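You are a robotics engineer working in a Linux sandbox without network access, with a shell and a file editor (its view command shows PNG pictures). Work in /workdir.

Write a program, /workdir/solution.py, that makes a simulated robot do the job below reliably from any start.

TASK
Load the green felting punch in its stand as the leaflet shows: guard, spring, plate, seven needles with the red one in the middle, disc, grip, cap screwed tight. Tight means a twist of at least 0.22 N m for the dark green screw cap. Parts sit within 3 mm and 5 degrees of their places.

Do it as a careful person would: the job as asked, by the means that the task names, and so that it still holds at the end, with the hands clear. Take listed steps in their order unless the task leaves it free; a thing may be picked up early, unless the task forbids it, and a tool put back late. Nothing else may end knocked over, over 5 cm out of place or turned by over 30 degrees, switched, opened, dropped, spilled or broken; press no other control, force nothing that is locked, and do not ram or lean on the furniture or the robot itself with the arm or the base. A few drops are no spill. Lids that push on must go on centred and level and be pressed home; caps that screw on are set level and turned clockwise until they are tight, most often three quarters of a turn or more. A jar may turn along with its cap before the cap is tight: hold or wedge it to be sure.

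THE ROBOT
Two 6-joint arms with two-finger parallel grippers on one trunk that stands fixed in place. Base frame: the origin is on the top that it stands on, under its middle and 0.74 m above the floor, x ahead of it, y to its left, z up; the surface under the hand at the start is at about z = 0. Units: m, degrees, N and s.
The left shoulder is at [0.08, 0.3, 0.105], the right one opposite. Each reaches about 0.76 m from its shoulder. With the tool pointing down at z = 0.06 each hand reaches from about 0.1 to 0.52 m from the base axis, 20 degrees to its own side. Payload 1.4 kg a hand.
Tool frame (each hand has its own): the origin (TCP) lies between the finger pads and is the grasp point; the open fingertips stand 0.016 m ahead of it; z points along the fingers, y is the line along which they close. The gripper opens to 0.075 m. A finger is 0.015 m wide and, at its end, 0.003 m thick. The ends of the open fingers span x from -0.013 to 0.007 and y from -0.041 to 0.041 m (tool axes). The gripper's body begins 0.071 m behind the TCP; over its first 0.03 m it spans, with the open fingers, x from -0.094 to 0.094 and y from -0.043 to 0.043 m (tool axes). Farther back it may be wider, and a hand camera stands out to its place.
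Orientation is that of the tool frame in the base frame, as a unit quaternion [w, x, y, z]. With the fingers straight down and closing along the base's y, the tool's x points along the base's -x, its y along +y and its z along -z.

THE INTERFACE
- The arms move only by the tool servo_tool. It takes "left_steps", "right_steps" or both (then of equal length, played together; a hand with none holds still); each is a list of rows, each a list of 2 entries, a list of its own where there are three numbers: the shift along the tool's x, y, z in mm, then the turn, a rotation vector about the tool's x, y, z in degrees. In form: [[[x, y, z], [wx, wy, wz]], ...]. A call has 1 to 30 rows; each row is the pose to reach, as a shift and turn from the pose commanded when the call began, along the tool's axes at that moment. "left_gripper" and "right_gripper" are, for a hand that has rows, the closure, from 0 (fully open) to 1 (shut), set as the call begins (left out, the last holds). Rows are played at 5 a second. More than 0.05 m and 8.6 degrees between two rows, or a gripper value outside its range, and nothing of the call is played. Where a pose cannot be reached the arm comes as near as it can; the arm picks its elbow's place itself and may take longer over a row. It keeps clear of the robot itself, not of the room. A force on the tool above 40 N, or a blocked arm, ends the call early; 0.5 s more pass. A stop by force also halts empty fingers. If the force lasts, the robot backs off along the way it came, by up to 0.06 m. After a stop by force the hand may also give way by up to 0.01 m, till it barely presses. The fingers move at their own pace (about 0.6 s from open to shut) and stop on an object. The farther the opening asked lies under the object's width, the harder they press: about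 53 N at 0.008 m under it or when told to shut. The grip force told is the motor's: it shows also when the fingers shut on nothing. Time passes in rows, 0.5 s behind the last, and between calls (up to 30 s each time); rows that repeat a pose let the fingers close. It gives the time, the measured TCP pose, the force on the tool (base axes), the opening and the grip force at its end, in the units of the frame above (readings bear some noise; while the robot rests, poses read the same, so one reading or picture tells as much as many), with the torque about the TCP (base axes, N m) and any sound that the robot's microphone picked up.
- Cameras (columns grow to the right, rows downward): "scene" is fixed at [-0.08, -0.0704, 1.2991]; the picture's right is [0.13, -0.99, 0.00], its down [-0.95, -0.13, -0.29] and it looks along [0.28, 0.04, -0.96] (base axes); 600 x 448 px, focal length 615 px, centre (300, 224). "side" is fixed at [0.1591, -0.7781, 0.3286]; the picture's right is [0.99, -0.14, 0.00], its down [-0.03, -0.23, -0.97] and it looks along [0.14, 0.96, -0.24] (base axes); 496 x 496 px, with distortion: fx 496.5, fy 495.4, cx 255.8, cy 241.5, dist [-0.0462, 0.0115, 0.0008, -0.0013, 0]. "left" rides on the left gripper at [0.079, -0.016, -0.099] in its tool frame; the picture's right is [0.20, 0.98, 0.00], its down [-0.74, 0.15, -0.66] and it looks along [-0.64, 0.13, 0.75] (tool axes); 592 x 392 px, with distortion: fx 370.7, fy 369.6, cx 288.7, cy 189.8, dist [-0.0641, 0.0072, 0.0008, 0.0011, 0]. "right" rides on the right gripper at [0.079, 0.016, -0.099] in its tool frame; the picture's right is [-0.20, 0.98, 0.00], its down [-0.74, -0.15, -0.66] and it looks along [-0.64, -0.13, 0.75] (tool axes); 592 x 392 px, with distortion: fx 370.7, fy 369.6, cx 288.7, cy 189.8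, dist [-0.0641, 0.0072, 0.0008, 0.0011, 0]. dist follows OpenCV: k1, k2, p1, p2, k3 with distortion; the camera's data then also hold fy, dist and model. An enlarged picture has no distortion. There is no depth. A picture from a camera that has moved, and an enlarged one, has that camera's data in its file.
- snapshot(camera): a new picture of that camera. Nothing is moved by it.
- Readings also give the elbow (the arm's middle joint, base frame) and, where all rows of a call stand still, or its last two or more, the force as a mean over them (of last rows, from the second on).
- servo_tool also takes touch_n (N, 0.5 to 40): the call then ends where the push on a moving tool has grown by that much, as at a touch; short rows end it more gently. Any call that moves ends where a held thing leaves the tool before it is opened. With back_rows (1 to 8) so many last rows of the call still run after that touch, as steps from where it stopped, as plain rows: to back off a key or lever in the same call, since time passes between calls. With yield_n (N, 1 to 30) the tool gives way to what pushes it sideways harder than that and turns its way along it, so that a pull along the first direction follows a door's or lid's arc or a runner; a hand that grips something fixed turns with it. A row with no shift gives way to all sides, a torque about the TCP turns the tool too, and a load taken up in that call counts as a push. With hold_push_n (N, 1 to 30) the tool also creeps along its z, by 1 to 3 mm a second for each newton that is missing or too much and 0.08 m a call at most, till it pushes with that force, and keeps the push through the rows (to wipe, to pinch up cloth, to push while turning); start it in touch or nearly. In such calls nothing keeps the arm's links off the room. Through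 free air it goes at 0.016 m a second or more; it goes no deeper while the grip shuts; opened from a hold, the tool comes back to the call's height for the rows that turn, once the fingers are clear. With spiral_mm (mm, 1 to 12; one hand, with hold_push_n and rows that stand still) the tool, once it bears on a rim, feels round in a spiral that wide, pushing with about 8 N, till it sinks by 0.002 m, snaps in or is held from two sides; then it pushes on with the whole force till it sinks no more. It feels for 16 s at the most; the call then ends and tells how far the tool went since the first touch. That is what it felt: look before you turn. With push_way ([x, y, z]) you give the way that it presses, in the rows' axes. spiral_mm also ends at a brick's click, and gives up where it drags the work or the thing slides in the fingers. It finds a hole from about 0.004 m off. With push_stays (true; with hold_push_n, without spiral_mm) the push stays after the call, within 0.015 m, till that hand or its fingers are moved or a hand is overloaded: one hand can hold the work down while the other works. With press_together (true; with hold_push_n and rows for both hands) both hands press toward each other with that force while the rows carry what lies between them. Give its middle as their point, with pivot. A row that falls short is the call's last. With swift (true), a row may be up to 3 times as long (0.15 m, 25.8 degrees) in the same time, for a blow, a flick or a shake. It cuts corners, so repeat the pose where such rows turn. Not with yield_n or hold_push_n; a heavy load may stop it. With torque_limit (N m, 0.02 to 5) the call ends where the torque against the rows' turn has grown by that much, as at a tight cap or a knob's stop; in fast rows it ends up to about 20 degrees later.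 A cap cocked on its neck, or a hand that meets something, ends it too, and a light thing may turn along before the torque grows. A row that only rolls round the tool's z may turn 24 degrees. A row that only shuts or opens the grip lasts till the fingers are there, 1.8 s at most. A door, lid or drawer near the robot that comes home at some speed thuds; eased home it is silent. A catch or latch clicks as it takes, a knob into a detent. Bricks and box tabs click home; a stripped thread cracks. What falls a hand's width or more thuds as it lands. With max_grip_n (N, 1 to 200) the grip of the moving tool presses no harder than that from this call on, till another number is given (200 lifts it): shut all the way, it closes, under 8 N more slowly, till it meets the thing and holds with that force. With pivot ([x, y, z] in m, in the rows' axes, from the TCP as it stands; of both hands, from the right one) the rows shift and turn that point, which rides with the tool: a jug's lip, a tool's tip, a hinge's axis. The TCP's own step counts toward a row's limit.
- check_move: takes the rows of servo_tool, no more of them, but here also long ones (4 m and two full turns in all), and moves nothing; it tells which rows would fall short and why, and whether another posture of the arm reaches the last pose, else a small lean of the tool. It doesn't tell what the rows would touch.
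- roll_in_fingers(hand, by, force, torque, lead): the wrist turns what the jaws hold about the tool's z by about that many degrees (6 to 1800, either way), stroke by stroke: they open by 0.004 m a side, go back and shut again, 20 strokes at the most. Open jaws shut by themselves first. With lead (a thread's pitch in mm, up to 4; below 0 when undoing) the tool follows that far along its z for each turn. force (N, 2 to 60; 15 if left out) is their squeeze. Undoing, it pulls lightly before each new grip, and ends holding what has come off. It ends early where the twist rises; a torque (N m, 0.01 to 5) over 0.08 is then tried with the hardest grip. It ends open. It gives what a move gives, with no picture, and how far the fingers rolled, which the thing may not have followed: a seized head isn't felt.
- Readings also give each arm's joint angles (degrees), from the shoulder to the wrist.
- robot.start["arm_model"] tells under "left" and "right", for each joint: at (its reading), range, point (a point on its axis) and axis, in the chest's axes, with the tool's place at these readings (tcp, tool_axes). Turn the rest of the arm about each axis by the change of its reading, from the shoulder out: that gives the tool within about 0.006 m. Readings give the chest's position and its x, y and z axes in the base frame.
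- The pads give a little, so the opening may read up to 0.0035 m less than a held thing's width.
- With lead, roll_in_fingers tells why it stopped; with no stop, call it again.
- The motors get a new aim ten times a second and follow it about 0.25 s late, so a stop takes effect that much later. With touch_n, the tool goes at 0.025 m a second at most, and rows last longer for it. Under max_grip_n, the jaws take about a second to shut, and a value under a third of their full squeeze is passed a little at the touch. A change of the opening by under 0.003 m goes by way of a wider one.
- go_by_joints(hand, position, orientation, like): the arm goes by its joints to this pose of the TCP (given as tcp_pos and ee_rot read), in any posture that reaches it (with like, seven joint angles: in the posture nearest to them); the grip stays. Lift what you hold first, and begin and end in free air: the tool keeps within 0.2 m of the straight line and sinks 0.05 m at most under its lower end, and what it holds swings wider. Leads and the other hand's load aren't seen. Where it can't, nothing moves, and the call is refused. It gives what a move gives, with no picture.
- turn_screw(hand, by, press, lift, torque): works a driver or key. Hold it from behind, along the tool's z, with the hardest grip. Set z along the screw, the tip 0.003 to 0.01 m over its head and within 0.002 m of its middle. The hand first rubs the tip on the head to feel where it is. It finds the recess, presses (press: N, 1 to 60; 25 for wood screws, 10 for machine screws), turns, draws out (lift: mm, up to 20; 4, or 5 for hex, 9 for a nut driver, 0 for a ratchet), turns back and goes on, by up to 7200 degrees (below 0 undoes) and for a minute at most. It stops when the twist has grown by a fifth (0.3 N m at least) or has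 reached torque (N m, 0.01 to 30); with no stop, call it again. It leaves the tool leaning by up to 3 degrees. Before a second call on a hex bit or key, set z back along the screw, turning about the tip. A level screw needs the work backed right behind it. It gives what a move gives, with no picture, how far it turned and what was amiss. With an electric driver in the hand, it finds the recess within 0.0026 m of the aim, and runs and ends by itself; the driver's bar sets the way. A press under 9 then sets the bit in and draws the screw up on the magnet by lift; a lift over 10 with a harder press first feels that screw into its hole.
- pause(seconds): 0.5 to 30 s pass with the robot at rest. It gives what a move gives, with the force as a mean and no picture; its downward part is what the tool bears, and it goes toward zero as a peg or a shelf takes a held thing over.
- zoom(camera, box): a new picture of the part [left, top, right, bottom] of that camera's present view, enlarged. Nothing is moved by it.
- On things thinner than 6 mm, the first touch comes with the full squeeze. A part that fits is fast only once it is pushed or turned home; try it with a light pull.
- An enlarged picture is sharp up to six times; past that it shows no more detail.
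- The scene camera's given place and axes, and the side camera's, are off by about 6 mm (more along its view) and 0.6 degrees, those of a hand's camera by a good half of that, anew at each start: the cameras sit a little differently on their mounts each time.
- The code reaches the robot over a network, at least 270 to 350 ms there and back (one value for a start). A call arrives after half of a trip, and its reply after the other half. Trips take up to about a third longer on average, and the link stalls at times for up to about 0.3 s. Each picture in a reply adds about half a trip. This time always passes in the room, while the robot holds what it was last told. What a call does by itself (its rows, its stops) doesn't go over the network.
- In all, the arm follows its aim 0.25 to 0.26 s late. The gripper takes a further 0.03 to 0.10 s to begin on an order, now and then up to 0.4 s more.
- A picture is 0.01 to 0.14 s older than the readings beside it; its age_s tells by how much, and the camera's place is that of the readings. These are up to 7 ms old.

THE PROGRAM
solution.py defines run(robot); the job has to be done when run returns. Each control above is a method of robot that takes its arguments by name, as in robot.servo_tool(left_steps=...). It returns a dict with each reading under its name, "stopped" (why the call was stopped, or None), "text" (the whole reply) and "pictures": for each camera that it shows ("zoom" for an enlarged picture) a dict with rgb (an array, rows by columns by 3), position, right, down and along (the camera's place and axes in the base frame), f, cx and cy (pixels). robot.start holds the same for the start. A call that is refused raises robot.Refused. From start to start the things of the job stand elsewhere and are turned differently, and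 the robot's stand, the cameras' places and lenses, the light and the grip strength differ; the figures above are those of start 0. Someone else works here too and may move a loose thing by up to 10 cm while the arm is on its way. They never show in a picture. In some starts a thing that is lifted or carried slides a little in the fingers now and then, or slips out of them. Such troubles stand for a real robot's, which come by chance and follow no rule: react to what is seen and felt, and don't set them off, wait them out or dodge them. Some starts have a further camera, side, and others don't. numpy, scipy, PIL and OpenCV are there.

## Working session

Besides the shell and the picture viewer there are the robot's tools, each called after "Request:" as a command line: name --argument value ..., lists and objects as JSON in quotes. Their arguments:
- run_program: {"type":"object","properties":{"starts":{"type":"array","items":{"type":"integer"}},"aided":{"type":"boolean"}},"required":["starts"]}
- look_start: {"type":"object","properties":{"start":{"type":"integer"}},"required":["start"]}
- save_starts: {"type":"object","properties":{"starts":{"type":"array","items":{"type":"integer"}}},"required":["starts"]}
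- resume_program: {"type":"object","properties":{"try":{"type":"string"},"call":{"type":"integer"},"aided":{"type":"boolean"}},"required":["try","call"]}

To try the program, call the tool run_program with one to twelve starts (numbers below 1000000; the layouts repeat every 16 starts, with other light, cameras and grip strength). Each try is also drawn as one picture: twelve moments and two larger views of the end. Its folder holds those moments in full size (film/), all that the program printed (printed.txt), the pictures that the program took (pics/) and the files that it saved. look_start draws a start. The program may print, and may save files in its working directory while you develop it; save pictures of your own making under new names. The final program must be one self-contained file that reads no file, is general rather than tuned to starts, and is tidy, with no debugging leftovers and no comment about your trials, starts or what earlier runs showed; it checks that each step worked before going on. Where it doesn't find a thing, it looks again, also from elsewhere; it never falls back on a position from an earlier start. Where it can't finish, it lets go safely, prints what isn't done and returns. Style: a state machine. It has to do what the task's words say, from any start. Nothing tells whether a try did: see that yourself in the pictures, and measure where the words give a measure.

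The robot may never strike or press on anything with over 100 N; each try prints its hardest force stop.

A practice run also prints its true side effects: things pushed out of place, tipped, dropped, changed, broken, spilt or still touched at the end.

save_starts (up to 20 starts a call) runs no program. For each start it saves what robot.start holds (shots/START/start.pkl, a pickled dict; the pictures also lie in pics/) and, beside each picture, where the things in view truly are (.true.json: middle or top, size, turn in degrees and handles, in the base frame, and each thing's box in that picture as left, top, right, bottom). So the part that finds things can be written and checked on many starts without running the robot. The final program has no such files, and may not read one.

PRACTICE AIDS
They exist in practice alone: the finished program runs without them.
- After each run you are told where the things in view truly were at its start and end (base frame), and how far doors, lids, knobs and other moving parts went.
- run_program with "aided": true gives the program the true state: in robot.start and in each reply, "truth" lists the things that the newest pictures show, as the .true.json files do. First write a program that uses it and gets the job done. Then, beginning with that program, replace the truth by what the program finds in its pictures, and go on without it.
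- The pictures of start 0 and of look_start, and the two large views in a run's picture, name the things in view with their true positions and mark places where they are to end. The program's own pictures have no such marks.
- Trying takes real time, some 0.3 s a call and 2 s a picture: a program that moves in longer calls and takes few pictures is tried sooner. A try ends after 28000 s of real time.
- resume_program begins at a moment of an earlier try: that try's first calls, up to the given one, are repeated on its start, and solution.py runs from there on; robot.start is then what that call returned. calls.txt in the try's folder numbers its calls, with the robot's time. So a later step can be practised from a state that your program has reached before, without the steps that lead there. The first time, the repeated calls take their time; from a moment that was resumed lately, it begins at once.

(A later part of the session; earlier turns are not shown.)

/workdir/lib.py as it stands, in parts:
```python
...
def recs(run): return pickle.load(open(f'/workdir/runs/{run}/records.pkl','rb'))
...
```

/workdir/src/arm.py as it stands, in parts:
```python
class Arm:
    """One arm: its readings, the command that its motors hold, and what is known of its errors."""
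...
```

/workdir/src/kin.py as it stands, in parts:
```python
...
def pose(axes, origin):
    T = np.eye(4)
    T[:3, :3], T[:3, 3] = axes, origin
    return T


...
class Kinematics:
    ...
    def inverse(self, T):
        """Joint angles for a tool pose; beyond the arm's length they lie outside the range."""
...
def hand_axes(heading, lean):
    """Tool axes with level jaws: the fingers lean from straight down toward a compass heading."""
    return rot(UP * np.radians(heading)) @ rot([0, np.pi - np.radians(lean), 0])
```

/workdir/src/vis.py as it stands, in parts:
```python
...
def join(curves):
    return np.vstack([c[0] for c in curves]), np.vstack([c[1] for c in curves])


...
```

View /workdir/start0/pics/000_scene.png

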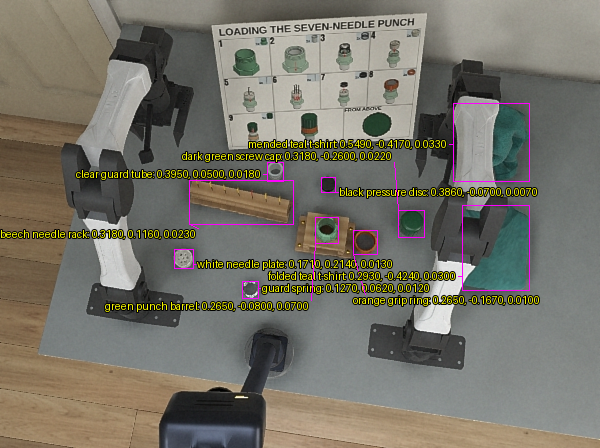

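```bash
cd /workdir && ls -t v | head -40; ls runs | tail -30; cat exp/e7.py; cat runs/010_start0/notes.txt | grep -v trim | cut -c1-220 | head -120
```

```text
a.png
b.png
d.png
c.png
002_start0
003_start0
004_start0
004_start5
005_start5
006_start0
006_start12
006_start14
006_start8
008_start0
008_start1
008_start10
008_start2
008_start3
008_start4
008_start5
008_start6
008_start8
008_start9
009_start0
009_start3
009_start4
009_start5
010_start0
010_start7
011_start7
011_start8
def run(robot):
    job = Job(robot); rig = job.rig; rng=np.random.default_rng(int(os.getcwd().split('start')[-1]))
    for arm in rig.arms:
        job.find_mount(arm)
        rig.travel(arm, arm.rest, [Block(np.eye(4), (2000, 2000), 0, 90)])
    job.survey()
    L,R=rig.arms
    job.calibrate(L)
    rack=job.places['rack']; b0=bearing(rack[:2,0])
    for y,db,e0 in ((-60,0,28),(0,-50,28),(60,30,44),(0,-10,44)):
        t=apply(rack,[0,y,66])
        rig.travel(L,rig.vantage(L,t,lambda b,e,d:abs(b-b0-db)/10+abs(e-e0)/8+d/50,job.blocks(),rig.bulk(R)),job.blocks())
        for rad in (30,100):
            v=rig.look(L,t,rad); record('view',T=v.T,truth=DEV['last']['truth'])
    leaf=job.places['leaflet']@pose(rot([0,.42,0]),[0,0,0])
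    for y,z in ((150,125),(50,125),(-50,125),(-150,215)):
        t=apply(leaf,[0,y,z]); a=L if y>0 else R; rig.travel(rig.other(a),rig.other(a).rest,job.blocks())
        try: rig.travel(a,rig.vantage(a,t,lambda b,e,d:abs(b)/20+abs(e-25)/8+d/50,job.blocks(),rig.bulk(rig.other(a)),berth=40),job.blocks())
        except Trouble: continue
        show('leaf',[rig.look(a,t,50)])
    rig.travel(L,L.solve(pose(hand_axes(-70,25),[200,-110,190])),[])
    rig.travel(R,R.solve(pose(hand_axes(-20,20),[330,-400,170])),[])
    Q={a:a.q for a in rig.arms}
    for k in range(170):
        A={}; q0={a:a.q for a in rig.arms}
        for a in rig.arms:
            j=rng.choice([1,2,3,3,4,2]); amp=np.zeros(6); amp[j]=rng.uniform(.8,3.2)*np.sign(rng.normal()+(Q[a]-a.q)[j]*2); A[a]=amp
        r=robot.servo_tool(**{a.side+'_steps':a.rows([a.q+A[a],a.q]) for a in rig.arms})
        for a in rig.arms:
            a.command=a.q; a.read(r); record('pulse',side=a.side,amp=A[a],d=a.q-q0[a],t=r['time'])
[1] mount left [-2.62  4.09  4.5 ] 0.97
[4] mount right [ 0.26  1.75 -2.68] 0.95
[15] calibrate left [62.77 20.58 70.95 80.57 88.72 -9.14] [-4.95 -2.77  3.51] [-2.07  2.29  1.35] 0.8
[18] calibrate left [61.63 37.39 52.02 81.94 86.1  -8.57] [-1.16  0.09 -0.22] [-0.49  0.16 -0.2 ] 0.86
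[21] calibrate left [ 57.5   25.83  77.35  75.87  87.48 -52.71] [-1.93  1.1   0.07] [-0.33  0.34 -0.15] 0.87
[24] calibrate left [62.53  8.68 98.29 64.   86.41 -7.75] [-0.84 -1.86 -0.54] [-0.33  0.48 -0.17] 0.89
[27] calibrate left [63.27 26.53 69.88 67.62 93.57 22.01] [-0.19 -1.37  0.19] [-0.41  0.3   0.  ] 0.87
[30] calibrate left [61.9  36.58 53.42 80.95 86.39 -8.48] [-0.22  0.06 -0.09] [-0.3   0.59  0.06] 0.88
[30] errors left [ 0.54  0.24 -0.01  0.85  2.36 -1.01  2.52 -3.75 -1.01  0.06] [0.79 1.08 0.44 0.16 0.12 0.08]
[35] calibrate right [ 48.32  -9.66 102.87  79.01  88.11 -13.55] [ 4.14 15.9  10.15] [ 2.32 -3.36 -1.26] 0.75
[38] calibrate right [51.55  7.86 95.03 73.34 90.87 -9.48] [-0.76 -0.45 -1.36] [ 0.41 -0.72 -0.22] 0.84
[41] calibrate right [ 58.64 -10.2  112.32  53.82 104.76  35.29] [0.78 0.2  2.23] [ 0.3  -0.69 -0.52] 0.8
[44] calibrate right [ 52.2  -14.51 122.05  60.16  90.16  -8.64] [-0.44 -1.28 -0.25] [ 0.44  0.21 -0.49] 0.82
[47] calibrate right [ 51.2    2.13 105.37  68.12  91.4  -39.57] [-0.47 -1.57 -0.3 ] [ 0.19  0.12 -0.02] 0.83
[50] calibrate right [51.87  8.49 84.51 82.6  91.33 -8.89] [0.28 0.17 0.06] [0.22 0.11 0.07] 0.84
[50] errors right [-0.27  0.53  0.32  3.63 -1.34 -1.5  14.67 -2.97 -1.3  -0.19] [0.44 0.74 1.28 0.22 0.25 0.16]
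[52] grasp plan guard 2.02 left (20, -20)
[56] seen guard [ 0.2   0.5  -2.02] 0.03 0.9
[59] at grasp [0.36 0.1  1.09]
[60] gripped 32.6
[68]   register left [-1.08  0.05 -1.06] 0.8
[69]   register right [-2.18 -0.35 -0.47] 0.81
[69] measure guard foot [ -0.77   2.44 101.71] tilt [-3.44  0.91] change [-0.26  2.   -0.15] [0.74 0.73]
[73]   register left [-0.47  0.3  -0.32] 0.82
[74]   register right [-2.26 -0.33 -0.39] 0.82
[74] measure guard foot [ 0.46  0.99 98.  ] tilt [ 0.1  -0.02] change [0.36 0.66 0.85] [0.71 0.73]
[76]   register left [-0.49  0.37 -0.49] 0.83
[77]   register right [-2.31 -0.55 -0.48] 0.8
[77] measure guard foot [-0.16  0.31 98.25] tilt [0.33 0.12] change [-0.45  0.58  0.28] [0.73 0.74]
[78] lowered [ 0.01  0.02 86.73] [ 5.5 -8.1  4.3]
[79]   register left [-0.55  0.23 -0.98] 0.85
[80]   register right [-2.36 -0.47 -0.56] 0.83
[80] measure guard foot [-0.53  0.66 86.36] tilt [ 0.41 -0.01] change [-0.54  0.65 -0.37] [0.73 0.68]
[84] lowered [-0.75  0.77 62.72] [ 4.8 -8.1  2.5]
[85]   register left [-0.07 -0.55 -1.34] 0.85
[86]   register right [-2.12 -0.96 -0.69] 0.88
[86] measure guard foot [-0.71  0.73 63.02] tilt [0.14 0.05] change [ 0.04 -0.03  0.3 ] [0.78 0.71]
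[90]   register left [ 0.22 -0.15 -0.11] 0.83
[91]   register right [-2.31 -0.78 -0.55] 0.83
[91] placed guard [ 2.84  3.47 15.9 ] 1.14 [0. 0.] [([0.264, -0.079, 0.069], 6, [0.049, 0.088]), ([0.127, 0.062, 0.012], 0, [0.0, 0.024])]
[91] grasp plan spring 0.14 left (20, -70)
[95] seen spring [-3.39  0.73  3.94] 1.51 0.64
[98] at grasp [ 0.21 -0.99  0.25]
[99] gripped 31.4
[107]   register left [ 0.38 -0.03 -1.15] 0.73
[108]   register right [-2.23 -1.27 -0.93] 0.76
[108] measure spring foot [ 2.7  -5.3  98.23] tilt [0.29 0.29] change [ 3.13 -5.78 -3.93] [0.59 0.56]
[115]   register left [ 0.08  0.19 -0.85] 0.75
[116]   register right [-2.34 -1.15 -0.84] 0.76
[116] measure spring foot [-1.3   1.66 97.14] tilt [ 0.63 -0.3 ] change [-0.8   0.84  0.32] [0.6  0.54]
[122]   register left [-0.    0.03 -0.6 ] 0.73
[123]   register right [-2.29 -1.22 -0.79] 0.75
[123] measure spring foot [-0.08 -0.05 97.57] tilt [ 0.21 -0.24] change [-0.46  0.53  0.66] [0.6  0.54]
[124] lowered [-0.36  0.49 87.66] [ 3.2 -8.3  3. ]
[125]   register left [-0.23  0.24 -1.3 ] 0.74
[126]   register right [-1.96 -0.94 -0.88] 0.77
[126] measure spring foot [-0.66  1.01 87.68] tilt [ 0.12 -0.29] change [-0.3   0.53  0.02] [0.55 0.48]
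[129] lowered [ 0.72 -2.26 85.65] [ 4.3 -6.5  5.6]
[130]   register left [-0.11 -0.42 -0.6 ] 0.77
[131]   register right [-1.89 -0.97 -0.83] 0.8
[131] measure spring foot [-0.14 -1.01 85.22] tilt [ 1.31 -2.59] change [-0.86  1.25 -0.43] [0.51 0.44]
[137]   register left [-0.53  0.32 -0.52] 0.88
[138]   register right [-2.26 -0.79 -0.85] 0.84
[138] placed spring [-1.26  0.89 55.32] 2.8 [0.7  0.43] [([0.264, -0.079, 0.067], 0, [0.055, 0.079])]
[138] grasp plan plate 1.59 left (20, 10)
[144] seen plate [ 0.45  1.21 -0.4 ] 0.4 0.91
[146] at grasp [ 1.63 -0.73 -0.55]
[147] gripped 38.5
[155]   register left [-0.34  0.05 -0.93] 0.83
[156]   register right [-2.14 -0.01 -0.56] 0.84
[156] measure plate foot [ -2.02   2.91 101.27] tilt [-0.05 -0.87] change [-1.08  1.01 -1.03] [0.78 0.69]
[163]   register left [-0.33  0.14 -1.26] 0.86
[164]   register right [-2.29  0.12 -0.62] 0.86
[164] measure plate foot [-0.69  1.36 96.25] tilt [-0.12 -0.25] change [-0.46  0.98  0.06] [0.77 0.7 ]
[168]   register left [-0.27  0.05 -0.45] 0.86
[169]   register right [-2.05 -0.01 -0.66] 0.86
[169] measure plate foot [-0.45  0.49 97.4 ] tilt [-0.15  0.02] change [-0.43  0.69  0.88] [0.78 0.69]
[170] lowered [-0.27  0.16 89.15] [ 4.5 -7.3  2.7]
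[171]   register left [-0.04  0.26 -1.11] 0.82
[172]   register right [-1.97 -0.48 -0.75] 0.87
[172] measure plate foot [-0.6   0.67 88.6 ] tilt [-0.13  0.12] change [-0.33  0.51 -0.55] [0.76 0.53]
[173] lowered [-0.48 -0.11 81.7 ] [ 3.8 -7.4  2.4]
[174]   register left [ 0.16  0.35 -0.97] 0.82
[175]   register right [-1.9  -0.47 -0.78] 0.86
[175] measure plate foot [-0.57  0.59 82.15] tilt [-0.24  0.29] change [-0.09  0.71  0.45] [0.77 0.45]
[178]   register left [-1.74  3.44 -8.44] 0.47
[179]   register right [-2.28 -0.59 -0.54] 0.47
[179] placed plate [-2.61  1.28 81.24] 3.32 [0.48 0.3 ] [([0.264, -0.079, 0.093], 0, [0.08, 0.105])]
[179] grasp plan disc 1.31 right (20, 40)
[185] seen disc [ 0.14  1.08 -0.35] 0.34 0.85
[190] at grasp [0.82 0.49 2.53]
[191] gripped 31.4
[199]   register right [-0.4  -0.9   2.49] 0.6
[200]   register left [-0.67 -0.03 -0.94] 0.8
[200] measure disc foot [ -1.5   -2.22 118.79] tilt [-0.05  0.  ] change [-0.6  -1.01  2.64] [0.74 0.2 ]
[207]   register right [-0.2  -0.62 -0.06] 0.81
[208]   register left [-0.72 -0.05 -0.92] 0.79
[208] measure disc foot [  0.19   0.16 106.66] tilt [0.24 0.18] change [ 0.43  0.58 -2.57] [0.71 0.6 ]
[209] lowered [  1.33   1.51 106.05] [ 0.  -0.2  2.7]
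[210]   register right [ 0.97 -0.17 -0.57] 0.45
[211]   register left [-0.79  0.03 -0.96] 0.82
[211] measure disc foot [  1.31   2.01 106.37] tilt [0.03 0.05] change [-0.02  0.49  0.32] [0.73 0.61]
[212] lowered [  1.99   2.73 105.04] [0.7 0.3 3.1]
[213]   register right [-0.05 -0.81  3.25] 0.58
[214]   register left [-0.87  0.09 -1.01] 0.83
[214] measure disc foot [  3.19   2.86 107.99] tilt [-2.89  1.75] change [1.19 0.13 2.95] [0.38 0.2 ]
[217]   register right [ 2.02 -0.02 -1.07] 0.42
[218]   register left [-0.85  0.03 -0.71] 0.81
[218] placed disc [  2.36   3.57 103.6 ] 12.02 [0.64 0.75] [([0.266, -0.078, 0.11], 12, [0.099, 0.121])]
[218] grasp plan grip 2.24 right (25, 70)
[222] seen grip [-1.43 -0.97 -1.26] 0.39 0.85
[227] at grasp [-0.   -0.28 -0.2 ]
[228] gripped 48.8
[236]   register right [-0.33 -0.62  1.96] 0.57
[237]   register left [-1.26 -0.63 -0.45] 0.72
[237] measure grip foot [ -0.28  -0.47 129.78] tilt [ 0.27 -0.07] change [-0.03 -0.01  2.57] [0.67 0.28]
[239]   register right [-0.07 -0.58  0.02] 0.64
[240]   register left [-1.27 -0.49 -0.85] 0.74
[240] measure grip foot [  0.27   0.42 119.51] tilt [0.13 0.05] change [ 0.3   0.41 -2.05] [0.72 0.33]
[241] lowered [  0.14   0.44 113.17] [2.5 3.  3.1]
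```

```bash
cd /workdir && ls runs/010_start0/dbg | tr '\n' ' '; cat mont.py; D=runs/010_start0/dbg; python3 mont.py v/a.png 2 0.75 $D/0077* $D/0169* $D/0179* $D/0208* $D/0240* $(ls $D/*measure_cap* | head -2 | tail -1)
```

```text
0001_mount.jpg 0004_mount.jpg 0015_cal.jpg 0018_cal.jpg 0021_cal.jpg 0024_cal.jpg 0027_cal.jpg 0030_cal.jpg 0035_cal.jpg 0038_cal.jpg 0041_cal.jpg 0044_cal.jpg 0047_cal.jpg 0050_cal.jpg 0056_see_guard.jpg 0069_measure_guard.jpg 0074_measure_guard.jpg 0077_measure_guard.jpg 0080_measure_guard.jpg 0086_measure_guard.jpg 0091_placed_guard.jpg 0095_see_spring.jpg 0108_measure_spring.jpg 0116_measure_spring.jpg 0123_measure_spring.jpg 0126_measure_spring.jpg 0131_measure_spring.jpg 0138_placed_spring.jpg 0144_see_plate.jpg 0156_measure_plate.jpg 0164_measure_plate.jpg 0169_measure_plate.jpg 0172_measure_plate.jpg 0175_measure_plate.jpg 0179_placed_plate.jpg 0185_see_disc.jpg 0200_measure_disc.jpg 0208_measure_disc.jpg 0211_measure_disc.jpg 0214_measure_disc.jpg 0218_placed_disc.jpg 0222_see_grip.jpg 0237_measure_grip.jpg 0240_measure_grip.jpg 0243_measure_grip.jpg 0246_measure_grip.jpg 0250_placed_grip.jpg 0254_see_cap.jpg 0269_measure_cap.jpg 0274_measure_cap.jpg 0281_measure_cap.jpg 0285_measure_cap.jpg 0288_measure_cap.jpg 0291_measure_cap.jpg 0295_placed_cap.jpg import sys, cv2, numpy as np
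def montage(files, cols, out, scale=1.0, labels=True):
    ims=[]
    for f in files:
        im = cv2.imread(f) if isinstance(f,str) else f
        if scale!=1: im=cv2.resize(im,None,fx=scale,fy=scale,interpolation=cv2.INTER_AREA if scale<1 else cv2.INTER_CUBIC)
        if labels and isinstance(f,str):
            im=im.copy(); t='/'.join(f.split('/')[-3:]).replace('pics/','').replace('.png','')
            cv2.putText(im,t,(3,12),0,0.42,(0,0,0),3); cv2.putText(im,t,(3,12),0,0.42,(0,255,255),1)
        ims.append(im)
    h=max(i.shape[0] for i in ims); w=max(i.shape[1] for i in ims)
    rows=(len(ims)+cols-1)//cols
    M=np.zeros((rows*h,cols*w,3),np.uint8)
    for k,i in enumerate(ims):
        r,c=divmod(k,cols); M[r*h:r*h+i.shape[0],c*w:c*w+i.shape[1]]=i
    cv2.imwrite(out,M)
if __name__=='__main__':
    montage(sys.argv[4:],int(sys.argv[2]),sys.argv[1],float(sys.argv[3]))
```

View /workdir/v/a.png

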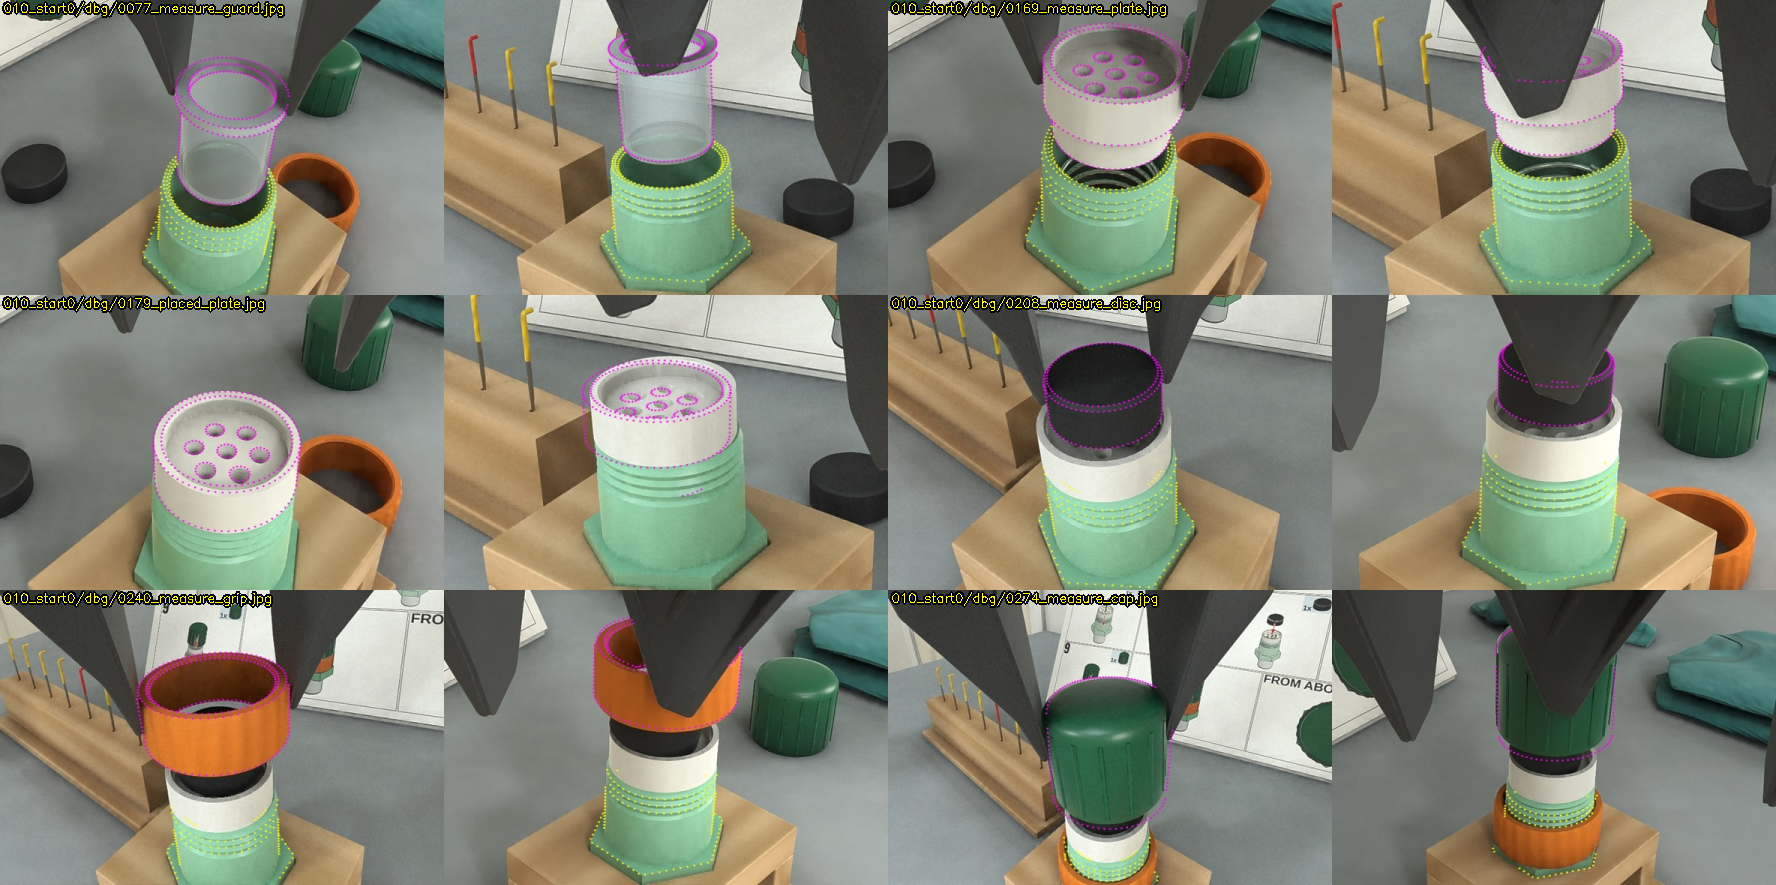

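```bash
cd /workdir && head -8 runs/010_start0/calls.txt | cut -c1-150; tail -1 runs/010_start0/calls.txt | cut -c1-150; tail -1 runs/010_start0/notes.txt; cat > a12.py <<'E'
from lib import *
rows={j:[] for j in range(6)}
for run in ['010_start0','010_start7','009_start0','009_start3','009_start4','009_start5']:
    try: R=recs(run)
    except Exception as e: continue
    for r in R:
        if r['kind']=='follow' and len(r['path'])==1 and r.get('free',True):
            for j in range(6):
                if r['way'][j]: rows[j].append((r['way'][j],abs(r['command']-r['before'])[j],((r['q']-r['before'])*r['way'])[j]))
for j in (0,5):
    a=np.array(sorted(rows[j],key=lambda x:x[1])); print(j,len(a)); print(' '.join(f'{x[1]:.2f}>{x[2]:.2f}' for x in a[::max(1,len(a)//45)]))
s=pickle.load(open('shots/0/start.pkl','rb')); A=Arm('left',s); print(A.kin.range, A.kin.points, A.kin.tool, A.kin.base)
for reach in (250,300,350,420,470):
    print(reach,[ (z,lean,round(A.kin.inverse(pose(hand_axes(0,lean),[A.kin.base[0]+reach,300,z]))[3])) for z,lean in ((120,0),(150,0),(185,15),(185,20),(185,25),(185,30))])
print([ (round(pickle.load(open(f'shots/{k}/start.pkl','rb'))['pictures']['left']['f']),round(pickle.load(open(f'shots/{k}/start.pkl','rb'))['pictures']['left']['cy'])) for k in range(16)])
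E
python3 a12.py
```

```text
1 0.2 s zoom
2 0.8 s check_move
3 3.9 s servo_tool
4 4.3 s zoom
5 5.0 s check_move
6 8.2 s servo_tool
7 8.5 s zoom
8 9.1 s zoom
299 443.8 s servo_tool
[299] real 667.09 cpu 16.88
0 6
1.12>0.79 1.55>1.17 1.92>1.59 1.99>1.53 2.09>1.96 3.62>3.42
5 82
0.59>-0.00 0.64>0.08 0.66>0.23 0.71>0.47 0.73>0.21 0.74>0.06 0.75>0.14 0.75>0.08 0.78>0.28 0.81>0.60 0.85>0.30 0.86>0.24 0.87>0.37 0.87>0.35 0.90>0.16 0.90>0.41 0.90>0.43 0.92>0.25 0.93>0.50 0.96>0.53 0.97>0.62 0.98>0.62 1.01>0.52 1.01>0.27 1.03>0.19 1.05>0.52 1.05>0.76 1.07>0.69 1.08>0.70 1.08>0.39 1.08>0.45 1.10>0.76 1.10>0.68 1.10>0.54 1.14>0.50 1.15>0.58 1.16>0.54 1.18>0.54 1.20>0.80 1.20>0.55 1.21>0.59 1.22>0.24 1.22>0.50 1.25>0.55 1.25>0.48 1.25>0.30 1.28>0.44 1.28>0.73 1.30>0.55 1.34>0.73 1.34>0.47 1.35>0.79 1.36>0.83 1.37>0.53 1.39>0.82 1.40>0.82 1.40>0.50 1.42>1.16 1.43>0.85 1.44>0.78 1.53>0.90 1.60>1.06 1.65>1.06 1.69>0.78 1.79>0.85 1.95>1.18 2.12>1.62 2.23>2.16 2.24>1.44 2.39>1.59 2.75>2.21 2.95>2.24 2.98>2.26 3.08>2.50 3.42>2.68 3.68>3.10 4.30>3.83 4.82>4.21 13.16>12.40 15.75>14.65 27.88>26.86 41.64>40.67
[[-148.  173.]
 [ -88.  118.]
 [  32.  175.]
 [ -88.   88.]
 [   2.  178.]
 [-118.  118.]] [[ 60.   300.    64.1 ]
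 [ 80.   300.   105.  ]
 [ 80.   300.   369.08]
 [324.99 300.   429.07]
 [399.   300.   429.07]
 [434.3  300.   429.07]] [[ -0.    -0.     1.   565.37]
 [ -0.     1.     0.   300.  ]
 [ -1.    -0.    -0.   385.02]
 [  0.     0.     0.     1.  ]] [ 60. 300.]
250 [(120, 0, 74), (150, 0, 81), (185, 15, 75), (185, 20, 71), (185, 25, 66), (185, 30, 61)]
300 [(120, 0, 77), (150, 0, 83), (185, 15, 75), (185, 20, 69), (185, 25, 64), (185, 30, 58)]
350 [(120, 0, 81), (150, 0, 89), (185, 15, 77), (185, 20, 70), (185, 25, 63), (185, 30, 57)]
420 [(120, 0, 99), (150, 0, 109), (185, 15, 87), (185, 20, 76), (185, 25, 67), (185, 30, 59)]
470 [(120, 0, 104), (150, 0, 106), (185, 15, 98), (185, 20, 94), (185, 25, 76), (185, 30, 65)]
[(371, 190), (371, 190), (371, 190), (371, 190), (371, 190), (371, 190), (371, 190), (371, 190), (371, 190), (371, 190), (371, 190), (371, 190), (371, 190), (371, 190), (371, 190), (371, 190)]
```

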